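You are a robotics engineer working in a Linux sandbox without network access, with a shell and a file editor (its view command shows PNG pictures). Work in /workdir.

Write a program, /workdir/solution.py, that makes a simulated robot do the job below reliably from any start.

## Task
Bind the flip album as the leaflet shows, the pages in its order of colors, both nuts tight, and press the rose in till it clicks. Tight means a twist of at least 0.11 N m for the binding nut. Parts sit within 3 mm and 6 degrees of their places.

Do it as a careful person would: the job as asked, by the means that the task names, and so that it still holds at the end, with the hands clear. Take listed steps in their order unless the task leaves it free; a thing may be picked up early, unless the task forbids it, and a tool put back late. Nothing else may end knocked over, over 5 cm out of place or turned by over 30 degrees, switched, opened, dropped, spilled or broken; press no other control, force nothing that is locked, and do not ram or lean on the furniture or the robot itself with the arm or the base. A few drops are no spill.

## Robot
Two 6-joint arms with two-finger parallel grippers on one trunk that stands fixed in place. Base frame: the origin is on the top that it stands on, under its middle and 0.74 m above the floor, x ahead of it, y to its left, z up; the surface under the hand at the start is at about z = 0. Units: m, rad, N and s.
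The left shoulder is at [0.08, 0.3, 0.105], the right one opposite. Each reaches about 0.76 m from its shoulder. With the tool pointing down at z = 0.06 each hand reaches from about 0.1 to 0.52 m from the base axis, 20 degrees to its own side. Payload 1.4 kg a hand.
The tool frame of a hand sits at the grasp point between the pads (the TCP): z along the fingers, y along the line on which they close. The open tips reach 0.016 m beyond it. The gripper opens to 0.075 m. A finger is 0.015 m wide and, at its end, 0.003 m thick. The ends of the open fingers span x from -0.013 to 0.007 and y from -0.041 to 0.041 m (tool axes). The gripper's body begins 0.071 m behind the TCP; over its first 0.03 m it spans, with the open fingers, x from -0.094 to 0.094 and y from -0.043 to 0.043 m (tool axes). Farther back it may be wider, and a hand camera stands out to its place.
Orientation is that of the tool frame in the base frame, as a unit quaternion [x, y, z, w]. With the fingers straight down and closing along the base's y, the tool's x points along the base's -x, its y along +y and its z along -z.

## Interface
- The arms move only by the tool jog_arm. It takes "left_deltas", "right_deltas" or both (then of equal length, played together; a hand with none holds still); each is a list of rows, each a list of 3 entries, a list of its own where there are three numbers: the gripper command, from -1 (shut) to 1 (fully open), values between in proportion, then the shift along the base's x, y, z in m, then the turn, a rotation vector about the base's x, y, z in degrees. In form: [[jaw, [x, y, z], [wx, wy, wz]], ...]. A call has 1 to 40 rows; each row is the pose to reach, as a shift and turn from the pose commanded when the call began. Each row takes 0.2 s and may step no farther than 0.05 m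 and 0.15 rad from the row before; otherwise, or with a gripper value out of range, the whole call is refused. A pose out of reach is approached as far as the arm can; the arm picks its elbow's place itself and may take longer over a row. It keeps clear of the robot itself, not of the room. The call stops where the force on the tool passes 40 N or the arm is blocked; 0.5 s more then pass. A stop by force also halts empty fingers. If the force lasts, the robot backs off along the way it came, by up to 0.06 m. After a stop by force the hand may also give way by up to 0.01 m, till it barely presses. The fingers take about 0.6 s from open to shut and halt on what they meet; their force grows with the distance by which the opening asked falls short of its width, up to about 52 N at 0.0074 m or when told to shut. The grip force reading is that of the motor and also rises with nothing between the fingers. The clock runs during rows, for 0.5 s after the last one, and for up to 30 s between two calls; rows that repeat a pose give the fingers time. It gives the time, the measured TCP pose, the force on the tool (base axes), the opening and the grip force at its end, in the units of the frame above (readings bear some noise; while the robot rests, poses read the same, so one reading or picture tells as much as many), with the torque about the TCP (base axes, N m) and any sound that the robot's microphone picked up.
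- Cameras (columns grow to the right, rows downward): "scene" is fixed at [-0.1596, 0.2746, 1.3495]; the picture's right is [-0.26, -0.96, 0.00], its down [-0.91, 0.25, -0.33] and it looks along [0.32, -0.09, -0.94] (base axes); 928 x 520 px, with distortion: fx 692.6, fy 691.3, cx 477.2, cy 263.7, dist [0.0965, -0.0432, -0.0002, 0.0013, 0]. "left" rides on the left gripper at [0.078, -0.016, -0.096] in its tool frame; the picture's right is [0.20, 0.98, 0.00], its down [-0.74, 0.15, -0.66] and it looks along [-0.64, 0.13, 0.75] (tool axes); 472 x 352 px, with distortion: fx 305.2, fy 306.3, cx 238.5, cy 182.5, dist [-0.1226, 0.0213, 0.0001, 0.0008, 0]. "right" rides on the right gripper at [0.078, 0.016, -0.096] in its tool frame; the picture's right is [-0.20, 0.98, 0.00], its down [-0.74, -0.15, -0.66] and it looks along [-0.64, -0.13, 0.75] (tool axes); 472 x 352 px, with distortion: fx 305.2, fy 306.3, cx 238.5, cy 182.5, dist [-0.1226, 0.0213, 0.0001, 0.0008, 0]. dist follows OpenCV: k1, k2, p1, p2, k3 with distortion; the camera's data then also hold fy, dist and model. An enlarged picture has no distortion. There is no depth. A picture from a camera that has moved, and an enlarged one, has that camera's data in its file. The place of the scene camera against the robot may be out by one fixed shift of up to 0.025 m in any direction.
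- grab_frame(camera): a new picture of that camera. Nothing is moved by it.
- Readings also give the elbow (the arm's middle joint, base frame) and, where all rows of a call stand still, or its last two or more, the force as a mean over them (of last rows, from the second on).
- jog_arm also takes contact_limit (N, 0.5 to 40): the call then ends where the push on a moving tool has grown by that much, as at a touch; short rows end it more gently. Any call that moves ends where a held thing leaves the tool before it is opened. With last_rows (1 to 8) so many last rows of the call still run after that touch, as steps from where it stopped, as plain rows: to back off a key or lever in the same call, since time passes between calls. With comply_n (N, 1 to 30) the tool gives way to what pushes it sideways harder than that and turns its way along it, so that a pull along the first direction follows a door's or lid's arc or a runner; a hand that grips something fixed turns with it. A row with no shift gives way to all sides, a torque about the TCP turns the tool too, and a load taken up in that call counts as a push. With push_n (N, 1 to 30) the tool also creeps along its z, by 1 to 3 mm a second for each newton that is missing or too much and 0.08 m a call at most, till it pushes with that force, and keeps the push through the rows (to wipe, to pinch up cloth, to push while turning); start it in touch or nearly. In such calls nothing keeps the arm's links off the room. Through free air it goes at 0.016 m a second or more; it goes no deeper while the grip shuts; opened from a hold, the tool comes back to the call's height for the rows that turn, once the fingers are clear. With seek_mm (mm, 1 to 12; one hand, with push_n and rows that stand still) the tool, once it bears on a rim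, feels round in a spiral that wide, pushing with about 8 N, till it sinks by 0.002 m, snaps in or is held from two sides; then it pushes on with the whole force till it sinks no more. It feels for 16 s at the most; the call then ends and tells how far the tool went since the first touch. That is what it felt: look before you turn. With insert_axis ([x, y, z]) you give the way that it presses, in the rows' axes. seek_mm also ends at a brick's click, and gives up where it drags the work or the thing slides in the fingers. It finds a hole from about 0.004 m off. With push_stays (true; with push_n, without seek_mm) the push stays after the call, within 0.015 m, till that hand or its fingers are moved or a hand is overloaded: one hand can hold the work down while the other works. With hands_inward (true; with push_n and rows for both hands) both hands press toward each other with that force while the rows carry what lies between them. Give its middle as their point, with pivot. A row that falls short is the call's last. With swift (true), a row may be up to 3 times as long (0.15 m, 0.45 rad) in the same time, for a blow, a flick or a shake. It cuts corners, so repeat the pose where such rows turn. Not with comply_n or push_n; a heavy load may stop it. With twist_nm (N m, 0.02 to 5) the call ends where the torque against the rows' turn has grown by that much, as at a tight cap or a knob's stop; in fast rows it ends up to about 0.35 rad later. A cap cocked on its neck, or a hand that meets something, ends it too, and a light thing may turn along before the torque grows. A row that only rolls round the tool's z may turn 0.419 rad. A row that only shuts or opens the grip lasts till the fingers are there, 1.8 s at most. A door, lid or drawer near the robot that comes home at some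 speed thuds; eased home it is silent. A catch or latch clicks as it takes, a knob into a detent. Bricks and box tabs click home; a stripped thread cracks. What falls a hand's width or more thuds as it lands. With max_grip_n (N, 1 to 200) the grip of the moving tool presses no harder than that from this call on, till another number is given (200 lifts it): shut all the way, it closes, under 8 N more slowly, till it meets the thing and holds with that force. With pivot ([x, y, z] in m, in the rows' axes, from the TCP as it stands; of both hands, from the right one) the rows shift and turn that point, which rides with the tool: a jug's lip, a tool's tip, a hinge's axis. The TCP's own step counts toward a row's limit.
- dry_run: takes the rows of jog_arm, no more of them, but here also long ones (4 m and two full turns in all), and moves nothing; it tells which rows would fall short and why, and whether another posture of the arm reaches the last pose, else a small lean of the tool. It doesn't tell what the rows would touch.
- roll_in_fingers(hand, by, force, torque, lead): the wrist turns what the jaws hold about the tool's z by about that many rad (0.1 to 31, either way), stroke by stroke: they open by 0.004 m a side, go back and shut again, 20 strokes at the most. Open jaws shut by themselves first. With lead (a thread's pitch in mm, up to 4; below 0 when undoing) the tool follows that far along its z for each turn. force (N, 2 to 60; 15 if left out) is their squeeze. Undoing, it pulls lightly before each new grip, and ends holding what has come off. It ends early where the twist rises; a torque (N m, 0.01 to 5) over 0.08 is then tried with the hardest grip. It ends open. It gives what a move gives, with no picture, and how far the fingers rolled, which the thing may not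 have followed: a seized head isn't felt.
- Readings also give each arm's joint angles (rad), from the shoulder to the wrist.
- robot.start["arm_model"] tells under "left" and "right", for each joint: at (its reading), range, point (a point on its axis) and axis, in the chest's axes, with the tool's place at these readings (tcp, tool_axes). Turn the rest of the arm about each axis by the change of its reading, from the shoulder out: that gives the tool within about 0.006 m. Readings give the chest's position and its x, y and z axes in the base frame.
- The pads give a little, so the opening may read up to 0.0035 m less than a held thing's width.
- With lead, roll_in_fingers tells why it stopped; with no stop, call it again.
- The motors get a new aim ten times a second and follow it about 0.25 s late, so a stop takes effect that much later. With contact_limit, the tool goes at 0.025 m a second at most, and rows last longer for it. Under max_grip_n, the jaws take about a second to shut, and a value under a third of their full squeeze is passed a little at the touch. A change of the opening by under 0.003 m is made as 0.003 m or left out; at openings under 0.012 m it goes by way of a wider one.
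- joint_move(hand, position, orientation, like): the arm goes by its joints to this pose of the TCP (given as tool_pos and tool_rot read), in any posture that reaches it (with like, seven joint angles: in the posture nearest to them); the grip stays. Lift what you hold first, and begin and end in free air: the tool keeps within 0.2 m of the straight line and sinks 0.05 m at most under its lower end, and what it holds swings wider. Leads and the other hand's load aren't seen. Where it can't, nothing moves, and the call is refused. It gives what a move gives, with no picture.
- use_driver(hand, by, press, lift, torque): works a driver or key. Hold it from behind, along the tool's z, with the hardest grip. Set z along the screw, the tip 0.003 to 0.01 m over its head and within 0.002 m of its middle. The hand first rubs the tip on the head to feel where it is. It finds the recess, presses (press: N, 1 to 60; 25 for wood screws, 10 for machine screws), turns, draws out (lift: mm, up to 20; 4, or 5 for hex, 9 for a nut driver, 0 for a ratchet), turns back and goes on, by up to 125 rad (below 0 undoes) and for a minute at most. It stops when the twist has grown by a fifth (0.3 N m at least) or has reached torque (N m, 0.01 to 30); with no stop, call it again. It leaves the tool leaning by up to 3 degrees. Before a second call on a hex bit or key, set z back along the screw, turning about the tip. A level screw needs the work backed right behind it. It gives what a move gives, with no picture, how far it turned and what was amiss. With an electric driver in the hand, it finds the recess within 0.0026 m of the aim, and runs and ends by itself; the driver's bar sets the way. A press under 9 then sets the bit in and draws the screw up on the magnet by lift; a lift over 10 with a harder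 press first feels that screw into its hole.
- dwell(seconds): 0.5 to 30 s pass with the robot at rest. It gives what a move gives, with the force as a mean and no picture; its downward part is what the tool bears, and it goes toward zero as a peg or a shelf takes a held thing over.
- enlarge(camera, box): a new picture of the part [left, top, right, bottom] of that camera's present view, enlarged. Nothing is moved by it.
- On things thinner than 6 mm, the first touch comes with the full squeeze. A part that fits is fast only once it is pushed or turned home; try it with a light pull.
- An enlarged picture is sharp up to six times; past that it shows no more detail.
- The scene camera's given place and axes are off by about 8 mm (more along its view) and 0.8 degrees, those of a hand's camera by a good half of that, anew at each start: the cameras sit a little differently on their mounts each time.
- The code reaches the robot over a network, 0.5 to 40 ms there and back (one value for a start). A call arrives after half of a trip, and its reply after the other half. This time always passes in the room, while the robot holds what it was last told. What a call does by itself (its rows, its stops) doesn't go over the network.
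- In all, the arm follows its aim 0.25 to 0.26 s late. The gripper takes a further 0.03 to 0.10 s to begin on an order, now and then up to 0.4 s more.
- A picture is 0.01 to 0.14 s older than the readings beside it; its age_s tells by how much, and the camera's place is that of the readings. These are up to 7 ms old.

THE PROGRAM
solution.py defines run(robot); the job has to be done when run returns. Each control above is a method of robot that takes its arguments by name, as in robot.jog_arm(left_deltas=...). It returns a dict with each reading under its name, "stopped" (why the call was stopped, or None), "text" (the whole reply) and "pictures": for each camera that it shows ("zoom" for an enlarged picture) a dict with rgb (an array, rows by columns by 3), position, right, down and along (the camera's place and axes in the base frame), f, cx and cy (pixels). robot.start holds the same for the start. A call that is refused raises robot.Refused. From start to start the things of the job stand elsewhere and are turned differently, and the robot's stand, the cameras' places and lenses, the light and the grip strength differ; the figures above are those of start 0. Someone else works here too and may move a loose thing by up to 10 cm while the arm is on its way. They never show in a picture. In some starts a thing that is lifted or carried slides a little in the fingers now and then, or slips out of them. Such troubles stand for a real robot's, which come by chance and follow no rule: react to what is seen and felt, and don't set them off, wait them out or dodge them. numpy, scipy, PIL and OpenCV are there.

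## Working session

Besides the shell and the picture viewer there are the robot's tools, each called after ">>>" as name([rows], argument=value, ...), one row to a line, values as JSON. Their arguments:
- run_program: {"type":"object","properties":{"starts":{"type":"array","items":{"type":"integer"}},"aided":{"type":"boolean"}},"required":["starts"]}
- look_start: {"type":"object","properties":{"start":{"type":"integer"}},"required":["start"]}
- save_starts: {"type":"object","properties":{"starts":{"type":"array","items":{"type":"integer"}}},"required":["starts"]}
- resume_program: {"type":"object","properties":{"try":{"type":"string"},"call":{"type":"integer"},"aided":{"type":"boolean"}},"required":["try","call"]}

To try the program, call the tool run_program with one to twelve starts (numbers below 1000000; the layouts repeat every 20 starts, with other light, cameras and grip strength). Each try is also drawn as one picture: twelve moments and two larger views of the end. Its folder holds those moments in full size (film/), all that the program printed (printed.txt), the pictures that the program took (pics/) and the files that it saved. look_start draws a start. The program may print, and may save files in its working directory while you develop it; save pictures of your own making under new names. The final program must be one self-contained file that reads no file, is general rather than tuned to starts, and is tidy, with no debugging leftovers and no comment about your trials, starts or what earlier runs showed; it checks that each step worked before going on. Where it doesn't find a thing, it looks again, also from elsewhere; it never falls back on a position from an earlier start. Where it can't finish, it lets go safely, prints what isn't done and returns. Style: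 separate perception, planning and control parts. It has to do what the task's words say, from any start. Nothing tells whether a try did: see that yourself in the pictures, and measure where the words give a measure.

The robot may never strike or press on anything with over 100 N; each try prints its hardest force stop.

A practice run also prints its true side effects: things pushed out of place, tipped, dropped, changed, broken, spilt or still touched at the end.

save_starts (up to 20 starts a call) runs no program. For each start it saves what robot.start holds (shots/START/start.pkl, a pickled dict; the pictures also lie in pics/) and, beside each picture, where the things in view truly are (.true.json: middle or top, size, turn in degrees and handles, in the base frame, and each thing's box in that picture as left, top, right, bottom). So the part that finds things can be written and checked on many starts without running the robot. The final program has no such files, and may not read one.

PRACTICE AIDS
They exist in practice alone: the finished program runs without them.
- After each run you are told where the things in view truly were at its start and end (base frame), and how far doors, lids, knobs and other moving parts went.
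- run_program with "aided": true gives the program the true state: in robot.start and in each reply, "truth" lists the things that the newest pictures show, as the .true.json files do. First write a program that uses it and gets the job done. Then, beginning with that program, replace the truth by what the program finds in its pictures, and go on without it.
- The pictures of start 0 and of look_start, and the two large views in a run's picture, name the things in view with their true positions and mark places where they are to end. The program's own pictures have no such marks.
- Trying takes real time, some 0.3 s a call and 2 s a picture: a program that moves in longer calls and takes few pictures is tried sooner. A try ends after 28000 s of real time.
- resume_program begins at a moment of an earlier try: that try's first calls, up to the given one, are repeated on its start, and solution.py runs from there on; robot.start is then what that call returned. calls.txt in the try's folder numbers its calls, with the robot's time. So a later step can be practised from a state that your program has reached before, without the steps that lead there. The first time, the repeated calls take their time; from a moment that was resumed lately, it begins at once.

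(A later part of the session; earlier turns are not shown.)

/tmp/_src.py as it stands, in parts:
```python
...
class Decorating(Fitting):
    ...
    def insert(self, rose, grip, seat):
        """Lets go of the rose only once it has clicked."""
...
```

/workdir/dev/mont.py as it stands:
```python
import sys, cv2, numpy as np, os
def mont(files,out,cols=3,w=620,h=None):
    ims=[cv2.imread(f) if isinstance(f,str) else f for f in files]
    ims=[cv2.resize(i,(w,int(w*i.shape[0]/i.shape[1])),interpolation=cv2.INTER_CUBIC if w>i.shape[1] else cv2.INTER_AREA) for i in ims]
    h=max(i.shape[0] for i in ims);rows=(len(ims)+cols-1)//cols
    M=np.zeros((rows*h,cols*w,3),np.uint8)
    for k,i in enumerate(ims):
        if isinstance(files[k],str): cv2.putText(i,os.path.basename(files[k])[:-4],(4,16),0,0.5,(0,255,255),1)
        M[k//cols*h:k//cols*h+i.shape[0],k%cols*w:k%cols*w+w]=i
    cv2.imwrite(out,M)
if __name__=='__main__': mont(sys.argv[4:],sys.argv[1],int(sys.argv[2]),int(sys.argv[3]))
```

```bash
cd /workdir && cat dev/show.py && ls runs/074_start324/pics | grep png | sort -n | tr '\n' ' ' && echo && ls runs/074_start214/pics | grep png | sort -n | tail -22 | tr '\n' ' '; tail -50 runs/074_start214/calls.txt | tr '\n' ';'; cat src/d_boards.py
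```

```text
import sys,pickle,glob,cv2,os,numpy as np
sys.path.insert(0,'/workdir/dev')
from mont import mont
run=sys.argv[1];L=pickle.load(open(run+'/record.pkl','rb'));R={r['call']:r for r in L};ims=[];W=int(sys.argv[2])
files=sorted([f for f in glob.glob(run+'/pics/*_left.png')+glob.glob(run+'/pics/*_right.png')+glob.glob(run+'/pics/*_zoom.png')],key=lambda f:int(os.path.basename(f).split('_')[0]))[-len(L):]
F_={r['call']:f for r,f in zip(L,files)}
for c in map(int,sys.argv[3:]):
    k=max(x for x in R if x<=c);r=R[k];f=F_[k]
    im=cv2.resize((255*(cv2.imread(f)/255.)**.8).astype(np.uint8),None,fx=2,fy=2,interpolation=cv2.INTER_CUBIC)
    for F in r['fits']:
        for p,g,e in zip(F['px'],F['good'],F['expected']):
            if e: cv2.circle(im,tuple(((p+.5)*2-.5).round().astype(int)),2 if W<700 else 1,(0,255,0) if g else (0,0,255),-1)
    cv2.putText(im,str(k),(4,30),0,1,(0,255,255),2);ims.append(im)
mont(ims,'/workdir/v/a.png',min(len(ims),max(1,1420//W)),W)
000_left.png 000_right.png 000_scene.png 003_left.png 006_left.png 010_left.png 013_left.png 019_left.png 024_left.png 029_left.png 033_left.png 036_left.png 042_left.png 045_left.png 051_right.png 055_right.png 058_right.png 061_right.png 065_right.png 070_right.png 076_right.png 081_right.png 090_left.png 097_left.png 103_left.png 107_left.png 113_left.png 116_left.png 119_left.png 123_left.png 126_left.png 134_right.png 139_right.png 145_right.png 148_right.png 152_right.png 155_right.png 158_right.png 164_left.png 167_left.png 170_left.png 174_left.png 179_left.png 184_left.png 190_left.png 193_left.png 196_left.png 202_left.png 205_left.png 210_right.png 213_right.png 217_right.png 220_right.png 223_right.png 229_right.png 234_right.png 239_right.png 
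788_left.png 800_left.png 811_left.png 822_left.png 833_left.png 843_left.png 855_left.png 872_left.png 891_left.png 911_left.png 944_left.png 947_left.png 950_left.png 953_left.png 956_left.png 967_left.png 971_left.png 981_left.png 986_right.png 989_right.png 990_zoom.png 991_zoom.png 896 1081.7 s jog_arm;897 1081.7 s grab_frame;898 1082.4 s dry_run;899 1083.3 s jog_arm;900 1083.3 s grab_frame;901 1083.7 s dry_run;902 1084.6 s jog_arm;903 1084.6 s grab_frame;904 1085.3 s dry_run;905 1087.8 s jog_arm;906 1087.8 s grab_frame;907 1089.8 s jog_arm;908 1090.7 s jog_arm;909 1091.8 s jog_arm;910 1092.7 s jog_arm;911 1093.8 s jog_arm;912 1094.8 s jog_arm;913 1096.3 s jog_arm;914 1097.0 s jog_arm;915 1103.1 s jog_arm;916 1103.1 s grab_frame;917 1104.3 s jog_arm;918 1104.3 s dry_run;919 1107.0 s jog_arm;920 1107.1 s grab_frame;921 1108.3 s jog_arm;922 1109.2 s jog_arm;923 1110.1 s jog_arm;924 1111.6 s jog_arm;925 1112.7 s jog_arm;926 1113.6 s jog_arm;927 1115.1 s jog_arm;928 1115.2 s dry_run;929 1121.9 s jog_arm;930 1121.9 s grab_frame;931 1122.7 s dry_run;932 1129.8 s jog_arm;933 1129.8 s dry_run;934 1132.7 s jog_arm;935 1132.7 s grab_frame;936 1133.0 s dry_run;937 1139.7 s jog_arm;938 1139.7 s grab_frame;939 1139.7 s enlarge;940 1140.1 s enlarge;941 1141.6 s jog_arm;942 1142.9 s jog_arm;943 1144.6 s jog_arm;944 1144.7 s dry_run;945 1148.2 s jog_arm;def finger_edges(view, seen, opening):
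    """Points on the outline of both fingers, with their pixels and outward normals."""
    spans = ((0.1, 0.9, 14), (0.1, 0.88, 9), (0.45, 0.55, 2), (0.25, 0.8, 4), (0.1, 0.75, 16))
    segment = np.concatenate([np.full(span[2], index) for index, span in enumerate(spans)])
    along = np.concatenate([np.linspace(*span) for span in spans])[:, None]
    steps = np.diff(FINGER_OUTLINE, axis=0)[segment]
    points, ahead = (np.vstack([on_finger(FINGER_OUTLINE[segment] + steps * (along + extra), side, opening)
                                for side in (-1, 1)]) for extra in (0, 0.01))
    pixels = view.pixels(apply(seen, points))
    tangents = unit(view.pixels(apply(seen, ahead)) - pixels)
    return points, pixels, np.c_[tangents[:, 1], -tangents[:, 0]] * np.repeat([1, -1], len(segment))[:, None]


def white_balance(views):
    """Gains that take a camera's colour cast out, by the grey of the fingers."""
    fingers = cv2.erode(views[0].hidden, np.ones((21, 21), np.uint8)) > 0
    fingers[int(0.85 * len(fingers)):] = False
    gains = FINGER_TINT / np.mean([view.rgb[fingers].mean(0) for view in views], 0)
    return (gains / gains.mean()).astype(np.float32)


def locate_mount(views, given):
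    """The camera's true pose on the hand, from the dark fingers before the blend of many backgrounds."""
    blend = copy.copy(views[0])
    blend.image = np.mean([view.image for view in views], 0)
    blend.hidden = np.zeros_like(blend.hidden)
    grey = np.log(blend.image.mean(2) + 10)
    points, pixels, normals = finger_edges(blend, inverse(given), blend.opening)
    shifts = np.mgrid[-14:14.1, -14:14.1, -14:14.1:2].reshape(3, -1).T * MM
    moved = blend.pixels(apply(inverse(given), points + shifts[:, None]))
    contrast = blend.sample(moved + 2 * normals, grey) - blend.sample(moved - 2 * normals, grey)

    def match(seen, reach):
        points, pixels, normals = finger_edges(blend, seen, blend.opening)
        profiles = edge_profiles(blend, pixels, normals, reach)
        darkness = profiles.mean(2).min(1, keepdims=True) + 10
        offsets, strength = strongest_edges(profiles, (darkness / (profiles.mean(2) + 10)) ** 2, reach)
        shown = blend.shows(pixels) & (pixels[:, 1] < 0.8 * blend.height)
        return Matches(points, pixels + normals * offsets[:, None], normals, 1.0 * (shown & (strength > 2.5)), shown)

    seen = inverse(given) @ pose(None, shifts[np.minimum(contrast, 0.5).sum(1).argmax()])
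    return fit_edges(blend, match, seen, (4, 3, 2), information=pose_information(*np.repeat([0.01, 0.4 * DEG], 3)))


class Plan:
    """A picture laid flat on a level plane."""

    STEP = 2 * MM
    RANGE = 0.42

    def __init__(self, view, z):
        self.view, self.z = view, z
        cells = np.arange(-self.RANGE, self.RANGE, 5 * self.STEP)
        points = self.points(view.camera[0, 3] + cells, view.camera[1, 3] + cells)
        shown = points[self.shown(points)]
        low, high = (shown.min(0) - 0.04, shown.max(0) + 0.04) if len(shown) else (np.zeros(3), np.full(3, 0.1))
        self.grid = self.points(np.arange(low[0], high[0], self.STEP), np.arange(low[1], high[1], self.STEP))
        self.known = self.shown(self.grid)
        self.colours = view.sample(view.project(self.grid))

    def points(self, xs, ys):
        x, y = np.meshgrid(xs, ys)
        return np.stack([x, y, np.full_like(x, self.z)], -1)

    def shown(self, points):
        local = apply(inverse(self.view.camera), points)
        distance = np.linalg.norm(local, axis=-1)
        return (local[..., 2] > 0.62 * distance) & (distance < self.RANGE) & self.view.shows(self.view.pixels(local))


@functools.lru_cache(maxsize=None)
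def board_stencil(half_width, degrees, lined):
    """Weights on a plan's cells: positive on a board's rim, less so within, negative around it and on a light lining."""
    x, y = np.meshgrid(*[np.arange(-39, 40) * Plan.STEP] * 2)
    cosine, sine = np.cos(degrees * DEG), np.sin(degrees * DEG)
    along, across = x * cosine + y * sine, y * cosine - x * sine
    inside = np.minimum(HALF_LENGTH - np.abs(along), half_width - np.abs(across))
    weights = np.clip(inside / (2 * MM), -1, 1) * (inside > -7 * MM)
    if lined:
        on_lining = np.minimum(56 * MM - np.abs(along), 16 * MM - np.abs(across + 8 * MM))
        weights = np.where(on_lining > -1 * MM, -0.3 * (on_lining > 3 * MM), weights)
    else:
        weights[inside > 9 * MM] = 0.15
    return (weights / np.abs(weights).sum()).astype(np.float32)


def board_guesses(plan, board, count):
    """Likely poses of a board by its colour and outline."""
    score = ((2 * colour_score(plan.colours, board.colour) - 1) * plan.known).astype(np.float32)
    if (score > 0).sum() < 80:
        return []
    angles = range(0, 360 if board.lined else 180, 5)
    fits = np.array([cv2.filter2D(score, -1, board_stencil(board.half_width, angle, board.lined), borderType=cv2.BORDER_CONSTANT)
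                     for angle in angles])
    best, guesses = fits.max(0), []
    while len(guesses) < count and best.max() > 0.33:
        cell = np.unravel_index(best.argmax(), best.shape)
        guess = flat_pose(*plan.grid[cell][:2], plan.z - board.thickness, angles[fits[(slice(None), *cell)].argmax()] * DEG)
        local = np.abs(apply(inverse(guess), plan.grid))
        best[(local[..., 0] < HALF_LENGTH) & (local[..., 1] < 2 * board.half_width + 6 * MM)] = 0
        guesses.append(guess)
    return guesses


def looks_right(view, board, seen):
    """Whether the colours within the outline are those of the board."""
    for points, wanted in ((board.coloured, True), (board.light, False)):
        pixels = view.pixels(apply(seen, points))
        pixels = pixels[view.shows(pixels)]
        if len(pixels) > 2 and np.mean((colour_score(view.sample(pixels[:, None]), board.colour) > 0.2) == wanted) < 0.65:
            return False
    return True


def lying_prior(slack):
    """How far a board on the table is taken to be from a guess; slack is for an arm not yet calibrated."""
    return pose_information(0.02, 0.02, 8 * MM * slack, 2.5 * DEG * slack, 2.5 * DEG * slack, 0.3)


def find_boards(view, names, slack=1.0, height=0.012, share=0.84, rounds=1):
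    """Fits of those of the named boards that a picture shows clearly. A board that leans takes more rounds."""
    plan, guesses, found = Plan(view, height + 3 * MM), {}, []
    for board in (BOARDS[name] for name in names):
        kind = board.colour, board.lined
        if kind not in guesses:
            guesses[kind] = board_guesses(plan, board, 6 if board.name == "spacer" else 3)
        for guess in guesses[kind]:
            for yaw in (0,) if board.name == "spacer" else (0, np.pi):
                seen = inverse(view.camera) @ guess @ flat_pose(0, 0, 0, yaw)
                for _ in range(rounds):
                    fit = fit_board(view, board, seen, (9, 6, 4, 2.5, 2), information=lying_prior(slack))
                    seen = fit.seen
                    if not 0.45 < fit.share < 0.95:
                        break
                if (fit.share > share and fit.extent > 0.4 and fit.spread < 1.0 * MM
                        and looks_right(view, board, fit.seen) and abs(fit.world[2, 3] - height) < 0.02 * slack):
                    found.append(fit)
    kept = []
    for fit in sorted(found, key=lambda fit: -fit.share):
        if all(length(fit.world[:3, 3] - other.world[:3, 3]) > 15 * MM for other in kept):
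            kept.append(fit)
    return kept
```

```bash
cd /workdir && cat src/e_world.py src/c_view.py
```

```text
# ------------------------------------------------------------------------------------------- world model

class Thing:
    """A loose part and where it was last seen or put. It is lost when that place is no more than a hint."""

    def __init__(self, model, place):
        self.model, self.place, self.lost = model, place, False

    @property
    def name(self):
        return self.model.name

    @property
    def position(self):
        return self.place[:3, 3]

    @property
    def bottom(self):
        return lowest(self.place, self.model.points)

    def boxes(self):
        return [(self.place, *self.model.bounds)]

    def match(self, view, seen, reach, hidden=None):
        raise NotImplementedError

    def fit(self, view, seen, reaches, hidden=None, **prior):
        return fit_edges(view, lambda at, reach: self.match(view, at, reach, hidden), seen, reaches, model=self.model, **prior)


class Flat(Thing):
    """A cover, page or spacer."""

    def match(self, view, seen, reach, hidden=None):
        return match_board(view, self.model, seen, reach, hidden=hidden)

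    def is_clear(self, fit):
        return fit.share > 0.72 and fit.count > 60 and fit.spread < 1.0 * MM and looks_right(fit.view, self.model, fit.seen)

    def fit_near(self, view, place):
        """The best fit within about a centimetre of a place."""
        fits = []
        for offset in np.vstack([np.zeros(2), ring(6) * 6 * MM, ring(8) * 12 * MM]):
            guess = inverse(view.camera) @ place @ pose(None, (*offset, 0))
            fits.append(self.fit(view, guess, (8, 5, 3, 2), information=lying_prior(1)))
            if fits[-1].share > 0.9 and self.is_clear(fits[-1]):
                break
        return max(fits, key=lambda fit: fit.share + self.is_clear(fit))

    def find(self, view):
        """Fits of parts of this kind anywhere in a picture, the level ones first. Only its holes tell a spacer from a rail."""
        for search in ((3, 0.012), (3, 0.04), (6, 0.02, 0.8, 3), (6, 0.06, 0.8, 3)):
            yield [fit for fit in find_boards(view, [self.name], *search)
                   if self.name != "spacer" or np.bincount(fit.matches.groups, fit.good)[-2:].max() > 8]


class Round(Thing):
    """A nut or the rose."""

    def match(self, view, seen, reach, hidden=None):
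        return match_outline(view, self.model.pieces, seen, reach, hidden=hidden)

    def is_clear(self, fit):
        as_expected = length((fit.world[:3, 3] - self.position)[:2]) < 4 * MM and fit.share + fit.agreement > 1.05
        return ((as_expected or (fit.share + fit.agreement > 1.15 and min(fit.share, fit.agreement) > 0.42)) and fit.count > 24
                and -8 * MM < lowest(fit.world, self.model.points) < 0.07)

    def resting(self, fit, levels):
        """The fit's pose, moved along the line of sight onto the level that it is seen to rest on."""
        place = fit.world
        if tilt_of(place) < 7 * DEG:
            place = pose(None, place[:3, 3])
        drop = min((lowest(place, self.model.points) - level for level in levels), key=abs)
        sight = place[:3, 3] - fit.view.camera[:3, 3]
        return shifted(place, -sight * drop / sight[2]) if abs(drop) < 3.2 * MM else place


class Album(Flat):
    """The back cover with the layers that are on its posts and what is fixed on top."""

    def __init__(self, place, layers=None, fittings=None):
        super().__init__(BOARDS["back"], place)
        self.layers, self.fittings = layers or [(self.model, np.eye(4))], fittings or []

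    @property
    def top(self):
        return sum(board.thickness for board, _ in self.layers)

    @property
    def height(self):
        return max([POST_TOP] + [place[2, 3] + part.top for part, place in self.fittings])

    @staticmethod
    def seat(board, z):
        return flat_pose(0, HOLE_Y - board.hole_y, z, 0)

    def with_layer(self, board):
        return Album(self.place, self.layers + [(board, self.seat(board, self.top))])

    def with_fitting(self, part, place):
        return Album(self.place, self.layers, self.fittings + [(part, place)])

    def boxes(self):
        low, high = self.model.bounds
        panel = self.layers[-1][0].height - self.layers[-1][0].thickness
        posts = [(self.place, (x - 5 * MM, HOLE_Y - 3 * MM, 0), (x + 5 * MM, HOLE_Y + 3 * MM, POST_TOP)) for x in (-HOLE_X, HOLE_X)]
        fittings = [(self.place @ place, *(part.bounds * (0.9, 0.9, 1))) for part, place in self.fittings]
        return [(self.place, low, (high[0], high[1], self.top + panel))] + posts + fittings

    def match(self, view, seen, reach, hidden=None):
        """By the tips of the posts and by the uppermost page or cover."""
        hidden = (view.hidden if hidden is None else hidden).copy()
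        for part, place in self.fittings:
            view.hide(apply(seen @ place, part.points), 3, hidden)
        matches = [match_outline(view, [POST_THREAD], seen, reach, pose(None, hole), hidden) for hole in self.model.holes()]
        board, place = self.layers[-1]
        if board.name == "spacer":
            view.hide(apply(seen @ place, board.corners(1 * MM)), 2, hidden)
            board, place = self.layers[-2]
        return Matches.joined(matches + [match_board(view, board, seen, reach, place, hidden)])

    @staticmethod
    def share_of_posts(fit, play=0.9):
        """The part of the posts' outline that a fit finds within a play in pixels, of all that should show."""
        on_posts = fit.matches.expected & (fit.matches.groups < 2 * Matches.GROUP_STEP)
        found = (fit.matches.weights > 0) & (np.abs(fit.errors) < play)
        return (found[on_posts].sum() + 0.5) / (on_posts.sum() + 1)

    def is_clear(self, fit):
        return (fit.share > 0.72 and fit.count > 90 and fit.spread < 1.0 * MM and self.share_of_posts(fit, 2.0) > 0.4
                and (len(self.layers) == 1 or tilt_of(fit.world) < 8 * DEG))

    def find(self, view):
        guesses = [fit.seen @ flat_pose(0, 0, 0, yaw) @ inverse(place) for board, place in self.layers[-2:]
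                   for fit in find_boards(view, [board.name], 2, MAT_TOP + place[2, 3], 0.6)
                   for yaw in ((0, np.pi) if board.name == "spacer" else (0,))]
        fits = [self.fit(view, guess, (5, 3, 2), information=lying_prior(1)) for guess in guesses]
        yield [fit for fit in fits if self.is_clear(fit) and (self.fittings or self.share_of_posts(fit, 2.0) > 0.6)]


def fixed_boxes():
    """The robot's own pole and arm bases, and the wall at its right."""
    spans = [((-0.05, -0.045, 0), (0.045, 0.045, 0.6)), ((-1, -1, 0), (1, -0.42, 1))]
    for y in (-0.3, 0.3):
        spans += [((0.03, y - 0.03, 0), (0.09, y + 0.03, 0.12)), ((0.02, y - 0.1, 0), (0.1, y + 0.1, 0.008))]
    return [(np.eye(4), low, high) for low, high in spans]


def rest_boxes(board, place):
    """The two rails on which a board lies."""
    reach = board.half_width + 15 * MM
    return [(place, (x - 5 * MM, -reach, -9 * MM), (x + 5 * MM, reach, -0.5 * MM)) for x in (-30 * MM, 30 * MM)]


class World:
    MAT_SIZE = np.array([0.57, 0.78])

    def __init__(self):
        self.things, self.fixed, self.mat = [], fixed_boxes(), np.eye(4)

    def add_kit(self):
        """The mat, the leaning leaflet and the rose's holder have their places round the spacers."""
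        spacer = sorted(self.named("spacer"), key=lambda thing: thing.position[1])[2].place
        self.mat = levelled(spacer, 0) @ flat_pose(0, 0, 0, 0 if spacer[0, 0] > 0 else np.pi) @ pose(None, EX * 40 * MM)
        self.fixed += [(self.mat @ pose(turn(EY * 25 * DEG), EX * 47 * MM), (0, -0.23, 0), (0.05, 0.23, 0.3)),
                       (self.mat, (0.09, -0.23, -0.1), (0.5, 0.23, 0.15)),
                       (self.mat, (-0.2, 0.29, MAT_TOP), (-0.15, 0.34, 20 * MM))]

    def depth_on_mat(self, point):
        """How far a point lies within the mat's edge."""
        return float((self.MAT_SIZE / 2 - np.abs(apply(inverse(self.mat), point)[:2])).min())

    def is_open(self, point):
        """Whether a point lies outside all tall fixtures."""
        return Obstacles([box for box in self.fixed if box[2][2] > 0.1]).clearance(point[None]) > 5 * MM

    def named(self, name):
        return [thing for thing in self.things if thing.name == name]

    def obstacles(self, *left_out):
        return Obstacles(self.fixed + [box for thing in self.things if thing not in left_out for box in thing.boxes()])

    def neighbours(self, thing, reach):
        """The loose things within a reach of a thing's middle part, the nearest first."""
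        middle = apply(thing.place, thing.model.points[np.abs(thing.model.points[:, 0]) < 35 * MM])
        gaps = {other: Obstacles(other.boxes()).clearance(middle) for other in self.things if other is not thing}
        return sorted((other for other in gaps if gaps[other] < reach), key=gaps.get)

    def may_be(self, thing, view, point):
        """Whether what a picture shows at a point can be a round part. The yellow page's flowers look much like nuts."""
        lookalikes = self.named("yellow") if thing.model is NUT else []
        return (self.is_open(point) and not self.is_taken(thing, view, point)
                and not any(view.covers(apply(page.place, page.model.points), point[None])[0] for page in lookalikes))

    def is_taken(self, thing, view, point):
        """Whether another part of the same kind is known to be at a point, or to show in its place."""
        twins, sight = [other.position for other in self.named(thing.name) if other is not thing], unit(point - view.camera[:3, 3])
        if any(length(np.cross(twin - point, sight)) < 7 * MM for twin in twins):
            return True
        for album in self.named("back"):
            twins += [apply(album.place, place[:3, 3]) for model, place in album.layers[1:] + album.fittings if model is thing.model]
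        return any(length((point - twin) * (1, 1, 0.3)) < 14 * MM for twin in twins)


# -------------------------------------------------------------------------------------------- perception

# Hue with its spread in degrees, least and greatest saturation, least chroma.
COLOURS = {"red": (350, 24, 0.22, 2, 0.07), "yellow": (49, 11, 0.40, 2, 0.16), "green": (110, 38, 0.20, 2, 0.08),
           "blue": (213, 16, 0.29, 2, 0.13), "purple": (275, 26, 0.22, 2, 0.08), "wood": (32, 11, 0.32, 2, 0.11),
           "brass": (46, 19, 0.34, 2, 0.08), "leaf": (100, 42, 0.20, 2, 0.02), "paper": (34, 22, 0.12, 0.52, 0.012)}
FINGER_TINT = np.array([1.076, 1.0, 0.931])


def hue_saturation_value(colours):
    hsv = cv2.cvtColor(np.asarray(colours, np.float32).reshape(1, -1, 3) / 255, cv2.COLOR_RGB2HSV)
    return np.moveaxis(hsv.reshape(np.shape(colours)), -1, 0)


def ramp(values, middle, width):
    return np.clip((values - middle) / width + 0.5, 0, 1)


def colour_score(colours, name):
    h, s, v = hue_saturation_value(colours)
    if name == "hole":
        return ramp(-v, -0.68 * np.median(v[colour_score(colours, "brass") >= min(0.5, colour_score(colours, "brass").max())]), 0.1)
    hue, spread, least, greatest, chroma = COLOURS[name]
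    off, shade = np.abs((h - hue + 180) % 360 - 180), np.maximum(1 - v / 0.4, 0)
    return (ramp(-off, -spread, 0.6 * spread) * ramp(s, least, 0.1) * ramp(-s, -greatest - 0.25 * shade, 0.1)
            * ramp(s * v, chroma, 0.6 * chroma))


class View:
    """One picture with its lens, the camera's pose in the world and a mask of what the hand hides."""

    def __init__(self, picture, camera=None):
        self.rgb = np.ascontiguousarray(picture["rgb"])
        self.image = self.rgb.astype(np.float32)
        self.height, self.width = self.rgb.shape[:2]
        self.focal = np.array([picture["f"], picture.get("fy", picture["f"])], float)
        self.centre = np.array([picture["cx"], picture["cy"]], float)
        self.dist = np.array(picture.get("dist", np.zeros(5)), float)
        axes = nearest_rotation(np.array([picture["right"], picture["down"], picture["along"]], float).T)
        self.reported = pose(axes, picture["position"])
        self.camera = self.reported if camera is None else camera
        self.hidden = np.zeros((self.height, self.width), np.uint8)
        self.joints, self.opening = None, FULL_OPENING

    def pixels(self, points):
        """Projects points given in the camera's frame."""
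        depth = np.maximum(points[..., 2], 1e-3)
        x, y = points[..., 0] / depth, points[..., 1] / depth
        k1, k2, p1, p2, k3 = self.dist
        r2 = np.minimum(x * x + y * y, 1.6)
        gain = 1 + r2 * (k1 + r2 * (k2 + r2 * k3))
        bent = np.stack([x * gain + 2 * p1 * x * y + p2 * (r2 + 2 * x * x),
                         y * gain + p1 * (r2 + 2 * y * y) + 2 * p2 * x * y], -1)
        return bent * self.focal + self.centre

    def project(self, points):
        return self.pixels(apply(inverse(self.camera), points))

    def rays(self, pixels):
        """Unit rays in the camera's frame."""
        lens = np.array([[self.focal[0], 0, self.centre[0]], [0, self.focal[1], self.centre[1]], [0, 0, 1]])
        flat = cv2.undistortPoints(np.asarray(pixels, float).reshape(-1, 1, 2), lens, self.dist)[:, 0]
        return unit(np.c_[flat, np.ones(len(flat))])

    def on_plane(self, pixels, z):
        rays = self.rays(pixels) @ self.camera[:3, :3].T
        return self.camera[:3, 3] + rays * ((z - self.camera[2, 3]) / np.minimum(rays[:, 2], -1e-3))[:, None]

    def sample(self, pixels, image=None):
        image = self.image if image is None else image
        grid = pixels.reshape(len(pixels), -1, 2).astype(np.float32)
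        values = cv2.remap(image, grid[..., 0], grid[..., 1], cv2.INTER_LINEAR, borderMode=cv2.BORDER_REPLICATE)
        return values.reshape(pixels.shape[:-1] + image.shape[2:])

    def shows(self, pixels, border=4, hidden=None):
        hidden = self.hidden if hidden is None else hidden
        u, v = pixels[..., 0], pixels[..., 1]
        inside = (u > border) & (u < self.width - 1 - border) & (v > border) & (v < self.height - 1 - border)
        return inside & (hidden[np.clip(v, 0, self.height - 1).astype(int), np.clip(u, 0, self.width - 1).astype(int)] == 0)

    def hide(self, points, margin=3, mask=None):
        """Masks the convex hull of points given in the camera's frame."""
        mask = self.hidden if mask is None else mask
        hull = cv2.convexHull(np.clip(self.pixels(points), -4000, 4000).round().astype(np.int32))
        cv2.fillConvexPoly(mask, hull, 1)
        cv2.polylines(mask, [hull], True, 1, 2 * margin + 1)

    def covers(self, body, points):
        """Which of the points lie in the picture within the outline of a body, given by points of its own."""
        hull = cv2.convexHull(self.project(body).astype(np.float32))
        return np.array([cv2.pointPolygonTest(hull, tuple(pixel), True) > -2 for pixel in self.project(points)])

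    def clutter(self, points):
        """For each point: 0 where the picture shows bare table or mat behind it, 1 where it shows something coloured."""
        pixels = self.project(points)
        _, saturation, value = hue_saturation_value(self.sample(pixels[:, None])[:, 0])
        return np.where(self.shows(pixels), ramp(saturation, 0.38, 0.1) * ramp(saturation * value, 0.07, 0.04), 0.4)

    def is_bare(self, points):
        """Whether the picture shows one plain surface at all these points."""
        pixels = self.project(points)
        brightness = self.sample(pixels[:, None])[:, 0].mean(1)
        return self.shows(pixels).all() and self.clutter(points).max() < 0.5 and brightness.max() < 1.7 * brightness.min()

    def hide_fingers(self, mount):
        self.hidden[:] = 0
        pieces = [on_finger(section_corners(FINGER_SECTIONS[index:index + 2]), side, self.opening)
                  for index in range(len(FINGER_SECTIONS) - 1) for side in (-1, 1)]
        for piece in pieces + [PALM]:
            self.hide(apply(inverse(mount), piece))


def edge_profiles(view, pixels, normals, reach):
    """Colours across edges in steps of half a pixel, from 3 pixels before the reach to 3 beyond it."""
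    steps = np.arange(-reach - 3, reach + 3.01, 0.5)
    along = np.c_[-normals[:, 1], normals[:, 0]]
    grid = (pixels[:, None, None] + steps[None, :, None, None] * normals[:, None, None]
            + np.array([-1, 0, 1])[None, None, :, None] * along[:, None, None])
    return view.sample(grid).mean(2)


def strongest_edges(profiles, likeness, reach):
    """Offset and strength of the clearest step in each profile that has the wanted colour just before it."""
    slope = np.linalg.norm(profiles[:, 2:] - profiles[:, :-2], axis=2)
    offsets = np.arange(-reach, reach + 0.01, 0.5)
    step = slope[:, 5:-5]
    score = (np.minimum(step, 30) + 0.02 * step) * likeness[:, 3:-9] * np.exp(-0.5 * (offsets / reach) ** 2)
    rows, best = np.arange(len(score))[:, None], score.argmax(1) + 5
    for _ in range(2):
        best = np.clip(best + slope[rows, best[:, None] + [-1, 0, 1]].argmax(1) - 1, 3, slope.shape[1] - 4)
    peak = slope[rows, best[:, None] + np.arange(-3, 4)]
    peak = np.maximum(peak - 0.5 * peak[:, 3:4], 0)
    return (best - 5) * 0.5 - reach + peak @ (np.arange(-3, 4) * 0.5) / (peak.sum(1) + 1e-6), score.max(1)


def colour_likeness(colours, wanted):
    """Near 1 for the wanted colour, also in shade."""
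    ratio = np.log(colours + 12) - np.log(wanted + 12)
    shade = ratio.mean(-1)
    return np.exp(-((ratio - shade[..., None]) ** 2).sum(-1) / 0.22 ** 2 - (shade / 0.7) ** 2)


class Matches:
    """Model points with the picture edges found for them. Points of one edge form a group."""

    GROUP_STEP = 20

    def __init__(self, points, targets, normals, weights, expected, groups=None):
        self.points, self.targets, self.normals = points, targets, normals
        self.weights, self.expected = weights, expected
        self.groups = np.zeros(len(points), int) if groups is None else groups

    @staticmethod
    def joined(many, group_step=GROUP_STEP):
        fields = [np.concatenate([getattr(part, field) for part in many])
                  for field in ("points", "targets", "normals", "weights", "expected")]
        return Matches(*fields, np.concatenate([part.groups + group_step * index for index, part in enumerate(many)]))

    def errors(self, view, seen):
        return ((self.targets - view.pixels(apply(seen, self.points))) * self.normals).sum(1)

    def slopes(self, view, seen):
        """How each error falls with a small shift and turn of the model in its own frame."""
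        moved = view.pixels(apply(seen, self.points + np.vstack([np.zeros(3), np.eye(3) * 1e-5])[:, None]))
        shift = ((moved[1:] - moved[0]) * self.normals).sum(2).T / 1e-5
        return np.c_[shift, np.cross(self.points, shift)]


def match_board(view, board, seen, reach, place=None, hidden=None):
    """Looks for the edges of a board that lies at place within a model which the camera sees at seen."""
    place = np.eye(4) if place is None else place
    edges, where = board.edges, seen @ place
    toward = inverse(where)[:3, 3] - edges.points
    pixels, ahead, inside, foot = view.pixels(apply(where, edges.points + np.stack(
        [0 * edges.inward, np.cross(EZ, edges.inward) * 1e-4, edges.inward * 1e-4, -np.outer(edges.wall, EZ)])))
    normals = unit(ahead - pixels)[:, ::-1] * (-1, 1)
    normals *= -np.sign(((inside - pixels) * normals).sum(1))[:, None]
    wall_width = ((foot - pixels) * normals).sum(1) * np.where(edges.on_print, -1, 1)
    expected = (view.shows(pixels, hidden=hidden) & (toward[:, 2] > 0.15 * np.linalg.norm(toward, axis=1))
                & ~(edges.on_print & (wall_width > 0.5)) & ~board.obscured(toward))
    colours = view.sample((pixels - normals * (reach / 2 + 2.5))[:, None])[:, 0]
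    plain = expected & ~edges.on_print & (colour_score(colours, board.colour) > 0.3)
    weights, offsets = np.zeros((2, len(pixels)))
    if plain.sum() >= 6:
        profiles = edge_profiles(view, pixels, normals, reach)
        offsets, strength = strongest_edges(profiles, colour_likeness(profiles, np.median(colours[plain], 0)), reach)
        weights = edges.weight * np.where(wall_width > 0.5, 0.3, 1.0) * (expected & (strength > 2.5))
    return Matches(apply(place, edges.points), pixels + normals * offsets[:, None], normals, weights, expected, edges.group)


class Fit:
    """A model's pose in the camera's frame, with how well the picture bears it out."""

    def __init__(self, view, seen, matches, model):
        self.view, self.seen, self.matches, self.model = view, seen, matches, model
        self.errors = matches.errors(view, seen)
        self.good = (matches.weights > 0) & (np.abs(self.errors) < 0.9)
        self.count = int(self.good.sum())
        self.extent = self.count / len(self.good)
        shown = np.bincount(matches.groups, matches.expected)
        found = np.bincount(matches.groups, self.good)
        self.share = float((found / np.maximum(shown, 8)).sum() / max(np.minimum(shown / 8, 1).sum(), 1))
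        slopes = matches.slopes(view, seen)
        self.information = slopes.T @ (slopes * (matches.weights * self.good)[:, None]) / EDGE_NOISE ** 2
        flat = np.ix_([0, 1, 5], [0, 1, 5])
        self.spread = float(np.sqrt(np.linalg.inv((self.information + LOOSE_PRIOR)[flat]).diagonal() @ [1, 1, 0.05 ** 2]))

    @property
    def world(self):
        return self.view.camera @ self.seen


EDGE_NOISE = 0.7
LOOSE_PRIOR = pose_information(0.03, 0.03, 0.03, 0.15, 0.15, 0.3)


def fit_edges(view, match, seen, reaches, prior=None, information=LOOSE_PRIOR, model=None):
    """Moves a model till its edges lie on those in the picture. match(seen, reach) finds the edges."""
    prior = seen if prior is None else prior
    for reach in reaches:
        matches = match(seen, reach)
        if not matches.weights.any():
            break
        for scale in (reach, 0.6 * reach, 0.4 * reach):
            errors, slopes = matches.errors(view, seen), matches.slopes(view, seen)
            weights = matches.weights / (1 + (errors / scale) ** 2) ** 2 / EDGE_NOISE ** 2
            pull = slopes.T @ (weights * errors) + information @ pose_vector(inverse(seen) @ prior)
            seen = seen @ pose_from(np.linalg.solve(slopes.T @ (slopes * weights[:, None]) + information, pull))
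    return Fit(view, seen, matches, model)


def fit_board(view, board, seen, reaches=(8, 5, 3, 2), **prior):
    return fit_edges(view, lambda at, reach: match_board(view, board, at, reach), seen, reaches, model=board, **prior)
```

```bash
cd /workdir && python3 - <<'E'
import glob,cv2,numpy as np,sys
sys.path.insert(0,'dev')
from mont import mont
ims=[]
for n in '003 006 010 013 019 024 029 033 036 042 045 090 097 103 107 113'.split():
    im=cv2.imread('runs/074_start324/pics/%s_left.png'%n);cv2.putText(im,n,(5,25),0,0.8,(0,255,255),2);ims.append(im)
mont(ims,'v/a.png',4,472)
ims=[]
for f in '981_left 986_right 989_right 990_zoom 991_zoom'.split():
    im=cv2.imread('runs/074_start214/pics/%s.png'%f);cv2.putText(im,f,(5,25),0,0.8,(0,255,255),2);ims.append(im)
ims.append(cv2.imread(sorted(glob.glob('runs/074_start214/film/*'))[-1]))
mont(ims,'v/b.png',3,520)
E
cat dev/load.py dev/hooks.py dev/m1.py
```

```text
import glob, pickle, sys, os, json, time
sys.path.insert(0,'/workdir/dev')
from mont import mont
_src=''.join(open(f).read() for f in sorted(glob.glob('/workdir/src/[a-y]_*.py')))
open('/tmp/_src.py','w').write(_src)
exec(compile(_src,'/tmp/_src.py','exec'))
np.set_printoptions(suppress=True,linewidth=200,precision=2)
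cv2.setNumThreads(1)
def draw(view,fits,z=2,gamma=1.0):
    im=cv2.resize((255*(view.rgb[...,::-1]/255.)**gamma).astype(np.uint8),None,fx=z,fy=z,interpolation=cv2.INTER_CUBIC)
    for c in cv2.findContours(view.hidden,cv2.RETR_LIST,cv2.CHAIN_APPROX_SIMPLE)[0]: cv2.polylines(im,[c*z],True,(255,128,0),1)
    for f in fits:
        m=f.matches;P=view.pixels(apply(f.seen,m.points))
        for p,t,w,g,e in zip(P,m.targets,m.weights,f.good,m.expected):
            if e: cv2.circle(im,tuple((((t if g else p)+.5)*z-.5).round().astype(int)),1,(0,255,0) if g else (0,0,255),-1)
    return im
def truth_of(k):
    out=[]
    for f in sorted(glob.glob('/workdir/shots/%d/pics/*.true.json'%(k%20))):
        d=json.load(open(f));d=d if isinstance(d,list) else d['things']
        for t in d:
            if not any(t['name']==u['name'] and t['centre']==u['centre'] for u in out): out.append(t)
    return out
class Replay:
    def __init__(s,D): s.start=D['start'];s.pic=None
    def grab_frame(s,camera): return {'pictures':{camera:s.pic}}
def replay(run):
    D=pickle.load(open(run+'/out.pkl','rb'));rb=Replay(D);arms={s:Arm(rb,s) for s in('left','right')};views=[]
    for o in D['out']:
        a=arms[o['side']];a.note(o['last']);rb.pic=o['pic'];v=a.look();v.tag=o['tag'];v.arm=a;views.append(v)
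    return D,arms,views
def calibrated(run):
    from cal1 import layout
    D,arms,views=replay(run);C=pickle.load(open(run+'/cal.pkl','rb'))
    for s,a in arms.items():
        a.mount=C[s][0];a.chain.adopt(C[s][1])
        for v in views:
            if v.arm is a: a.update(v)
    if 'G' not in C:
        lay=dict(layout(D['truth']));F=[f for v in views[:10] for f in find_boards(v,['yellow','purple','green','front','blue'])]
        A=np.array([complex(*lay[f.model.name][:2,3]) for f in F]);B=np.array([complex(*f.world[:2,3]) for f in F]);z=((B-B.mean())*np.conj(A-A.mean())).sum();z/=abs(z);t=B.mean()-z*A.mean()
        C['G']=flat_pose(t.real,t.imag,0,np.angle(z));C['boards']=[(n,C['G']@W) for n,W in layout(D['truth'])];pickle.dump(C,open(run+'/cal.pkl','wb'))
    D['G']=C['G'];D['boards']=C['boards']
    return D,arms,views
def recorded(run,call):
    L=pickle.load(open(run+'/record.pkl','rb'))
    files=sorted(glob.glob(run+'/pics/*_left.png')+glob.glob(run+'/pics/*_right.png')+glob.glob(run+'/pics/*_zoom.png'),key=lambda f:int(os.path.basename(f).split('_')[0]))[-len(L):]
    r,f=[(r,f) for r,f in zip(L,files) if r['call']<=call][-1]
    pic=json.load(open(f[:-3]+'json'));pic['rgb']=cv2.imread(f)[...,::-1]
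    v=View(pic,r['camera']);v.joints,v.opening=r['joints'],r['opening'];v.hide_fingers(r['mount']);v.rec=r
    return v
def kept(run):
    out=[]
    for r in pickle.load(open(run+'/record.pkl','rb')):
        if r.get('jpg') is None: continue
        f,c,d=r['lens'];C=r['camera']
        v=View(dict(rgb=cv2.imdecode(r['jpg'],1),f=f[0],fy=f[1],cx=c[0],cy=c[1],dist=d,right=C[:3,0],down=C[:3,1],along=C[:3,2],position=C[:3,3]),C)
        v.joints,v.opening=r['joints'],r['opening'];v.hide_fingers(r['mount']);v.rec=r;out.append(v)
    return out
def all_views(run):
    L=pickle.load(open(run+'/record.pkl','rb'))
    files=sorted(glob.glob(run+'/pics/*_left.png')+glob.glob(run+'/pics/*_right.png')+glob.glob(run+'/pics/*_zoom.png'),key=lambda f:int(os.path.basename(f).split('_')[0]))[-len(L):]
    return list(zip(L,files))
def view_of(r,f,like=None):
    pic=json.load(open(f[:-3]+'json'));pic['rgb']=cv2.imread(f)[...,::-1]
    v=View(pic,r['camera']);v.joints,v.opening=r['joints'],r['opening'];v.rec=r
    if like is not None:
        ch=chain_of(r['side'],like['errors']);v.camera=ch.hand(v.joints)@like['mount']
    v.hide_fingers((like or r)['mount']);return v
_START=[None]
def chain_of(side,errors=None):
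    if _START[0] is None: _START[0]=pickle.load(open('/workdir/shots/0/start.pkl','rb'))
    ch=CalibratedChain(_START[0],side)
    if errors is not None: ch.adopt(errors)
    return ch
def load_state(path):
    import types,weakref
    m=types.ModuleType('sol');m.__dict__.update(globals());sys.modules['sol']=m
    d=dict(BOARDS);d.update(NUT=NUT,ROSE=ROSE)
    class U(pickle.Unpickler):
        def persistent_load(s,k): return {'robot':None,'weak':weakref.WeakSet(),'none':None,**d}[k]
    return U(open(path,'rb')).load()
def balanced(run):
    L=all_views(run)
    g={s:white_balance([view_of(r,f) for r,f in L if r['side']==s and r['call']<62 and 'zoom' not in f]) for s in('left','right')}
    def get(call):
        r,f=[(r,f) for r,f in L if r['call']<=call][-1];v=view_of(r,f);v.image=v.rgb*g[r['side']];return v
    get.gains=g
    return get
def state_before(run,c):
    return load_state(max((p for p in glob.glob(run+'/state_*.pkl') if int(p.split('_')[-1][:-4])<=c),key=lambda p:int(p.split('_')[-1][:-4])))
import pickle, traceback, time, os
LOG=open('log.txt','w');PICS=[0]
def fmt(x):
    if isinstance(x,np.ndarray):
        if x.shape==(6,) and getattr(fmt,'pose',True) and np.abs(x[:3]).max()<.05: return '(%.1f %.1f %.1f | %.1f %.1f %.1f)'%(*x[:3]*1e3,*x[3:]/DEG)
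        return '['+' '.join('%.4g'%round(v,4 if np.abs(x).max()<.7 else 1) for v in x.ravel())+']'
    if isinstance(x,(float,np.floating)): return '%.4g'%x
    return str(x)
def say(*a):
    LOG.write('c%d '%CALLS[0]+' '.join(fmt(x) for x in a)+'\n');LOG.flush()
JOB=[None];CALLS=[0];KEEP=[False];RECORD=[];JOGS=[]
class Spy:
    def __init__(s,robot): s._r=robot;s.start=robot.start;s.Refused=robot.Refused;s.truth={}
    def __getattr__(s,name):
        f=getattr(s._r,name)
        def g(**k):
            r=f(**k);CALLS[0]+=1
            if name=='dry_run':
                if 'every row is in reach' not in r['text']: say('   dry',r['text'][:330].replace('\n',' '))
                return r
            if name not in('grab_frame','enlarge'): JOGS.append((CALLS[0],name,k,{a:b for a,b in r.items() if a not in('pictures','truth','text')}))
            extra={a:b for a,b in r.items() if a not in s.start and a not in('taken','truth') and 'times;' not in a and 'allow' not in a and 'mean' not in a}
            if r['stopped'] or extra: say('!!',name,r['stopped'],str(extra)[:400])
            if 'truth' in r and r.get('pictures'): s.truth=r['truth']
            return r
        return g
_look=Arm.adopt
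def look(self,v):
    v=_look(self,v);v.call=CALLS[0];RECORD.append(dict(call=CALLS[0],jpg=cv2.imencode('.png',v.rgb)[1] if KEEP[0] else None,lens=(v.focal,v.centre,v.dist),side=self.side,joints=v.joints,opening=v.opening,camera=v.camera,mount=self.mount,errors=self.chain.errors,held=self.held,fits=[],truth=self.robot.truth));v.record=RECORD[-1];return v
Arm.adopt=look
_fit=Thing.fit
def fit(self,view,*a,**k):
    f=_fit(self,view,*a,**k);m=f.matches
    view.record['fits'].append(dict(name=type(self).__name__+':'+self.model.name,px=view.pixels(apply(f.seen,m.points)),good=f.good,expected=m.expected,seen=f.seen,start=a[0],share=f.share,hidden=None));return f
Thing.fit=fit
_ft=fit_turned
def fit_turned(view,part,point,known=()):
    f=_ft(view,part,point,known);m=f.matches
    view.record['fits'].append(dict(name=part.name,px=view.pixels(apply(f.seen,m.points)),good=f.good,expected=m.expected,seen=f.seen,start=point,share=f.share,hidden=None));return f
def guarded(robot,body):
    job=JOB[0]=Job(Spy(robot))
    try: body(job)
    except Exception:
        t=traceback.format_exc();say(t);print(t[-300:])
    pickle.dump(RECORD,open('record.pkl','wb'));pickle.dump(({a:b for a,b in robot.start.items() if a not in('pictures','truth')},JOGS),open('jogs.pkl','wb'))
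    return job
import sys,types,io,base64,zlib
_m=types.ModuleType('sol');sys.modules['sol']=_m
for _k,_v in list(globals().items()):
    if isinstance(_v,type) and _v.__module__ in('<run_path>','__main__','builtins') and _k[0].isupper():
        try: _v.__module__='sol';setattr(_m,_k,_v)
        except TypeError: pass
def _models():
    d=dict(BOARDS);d.update({k:globals()[k] for k in('NUT','ROSE') if k in globals()});return d
class _P(pickle.Pickler):
    def persistent_id(s,o):
        if isinstance(o,Spy): return 'robot'
        if isinstance(o,weakref.WeakSet): return 'weak'
        if isinstance(o,(View,Fit)): return 'none'
        for k,v in _models().items():
            if o is v: return k
class _U(pickle.Unpickler):
    def persistent_load(s,k): return {'robot':s.spy,'weak':weakref.WeakSet(),'none':None,**_models()}[k]
def checkpoint(tag=''):
    with open('state_%d.pkl'%CALLS[0],'wb') as f: _P(f).dump(JOB[0])
    say('== checkpoint',tag)
def resumed(robot,path,body):
    spy=Spy(robot);u=_U(open(path,'rb'));u.spy=spy;job=JOB[0]=u.load();CALLS[0]=int(path.split('_')[-1][:-4])
    try: body(job)
    except Exception:
        t=traceback.format_exc();say(t);print(t[-200:])
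    pickle.dump(RECORD,open('record.pkl','wb'));pickle.dump(({a:b for a,b in robot.start.items() if a not in('pictures','truth')},JOGS),open('jogs.pkl','wb'))
    return job
def nut_truth(r):
    B=[t for t in r.truth if t['name']=='back cover']
    if not B: return ''
    B=B[0];s='album %s %d t%d'%(B['centre'][:2],B['yaw'],B['tilt'])
    for t in sorted(r.truth,key=lambda t:-t['centre'][0]):
        if t['name'] in('binding nut','paper rose') and t['foot_top_z'][0]>.04:
            d=turn(-EZ*B['yaw']*DEG)@(np.array(t['centre'])-B['centre'])*1e3
            s+=' | %s (%.0f %.0f) z%.0f rel %d t%d'%(t['name'][-4:],d[0],d[1],t['foot_top_z'][0]*1e3,(t['yaw']-B['yaw'])%360,t['tilt'])
    return s
def noted(view,f):
    m=f.matches;view.record['fits'].append(dict(name='post',px=view.pixels(apply(f.seen,m.points)),good=f.good,expected=m.expected,seen=f.seen,start=None,share=f.share,hidden=None));return ''
def body(job):
    try: job.do();print('DONE');say('DONE')
    finally:
        try:
            if job.work and job.work.album.fittings: say('final',nut_truth(job.work.arm.robot))
        finally: job.withdraw()
def run(robot):
    guarded(robot,body)
```

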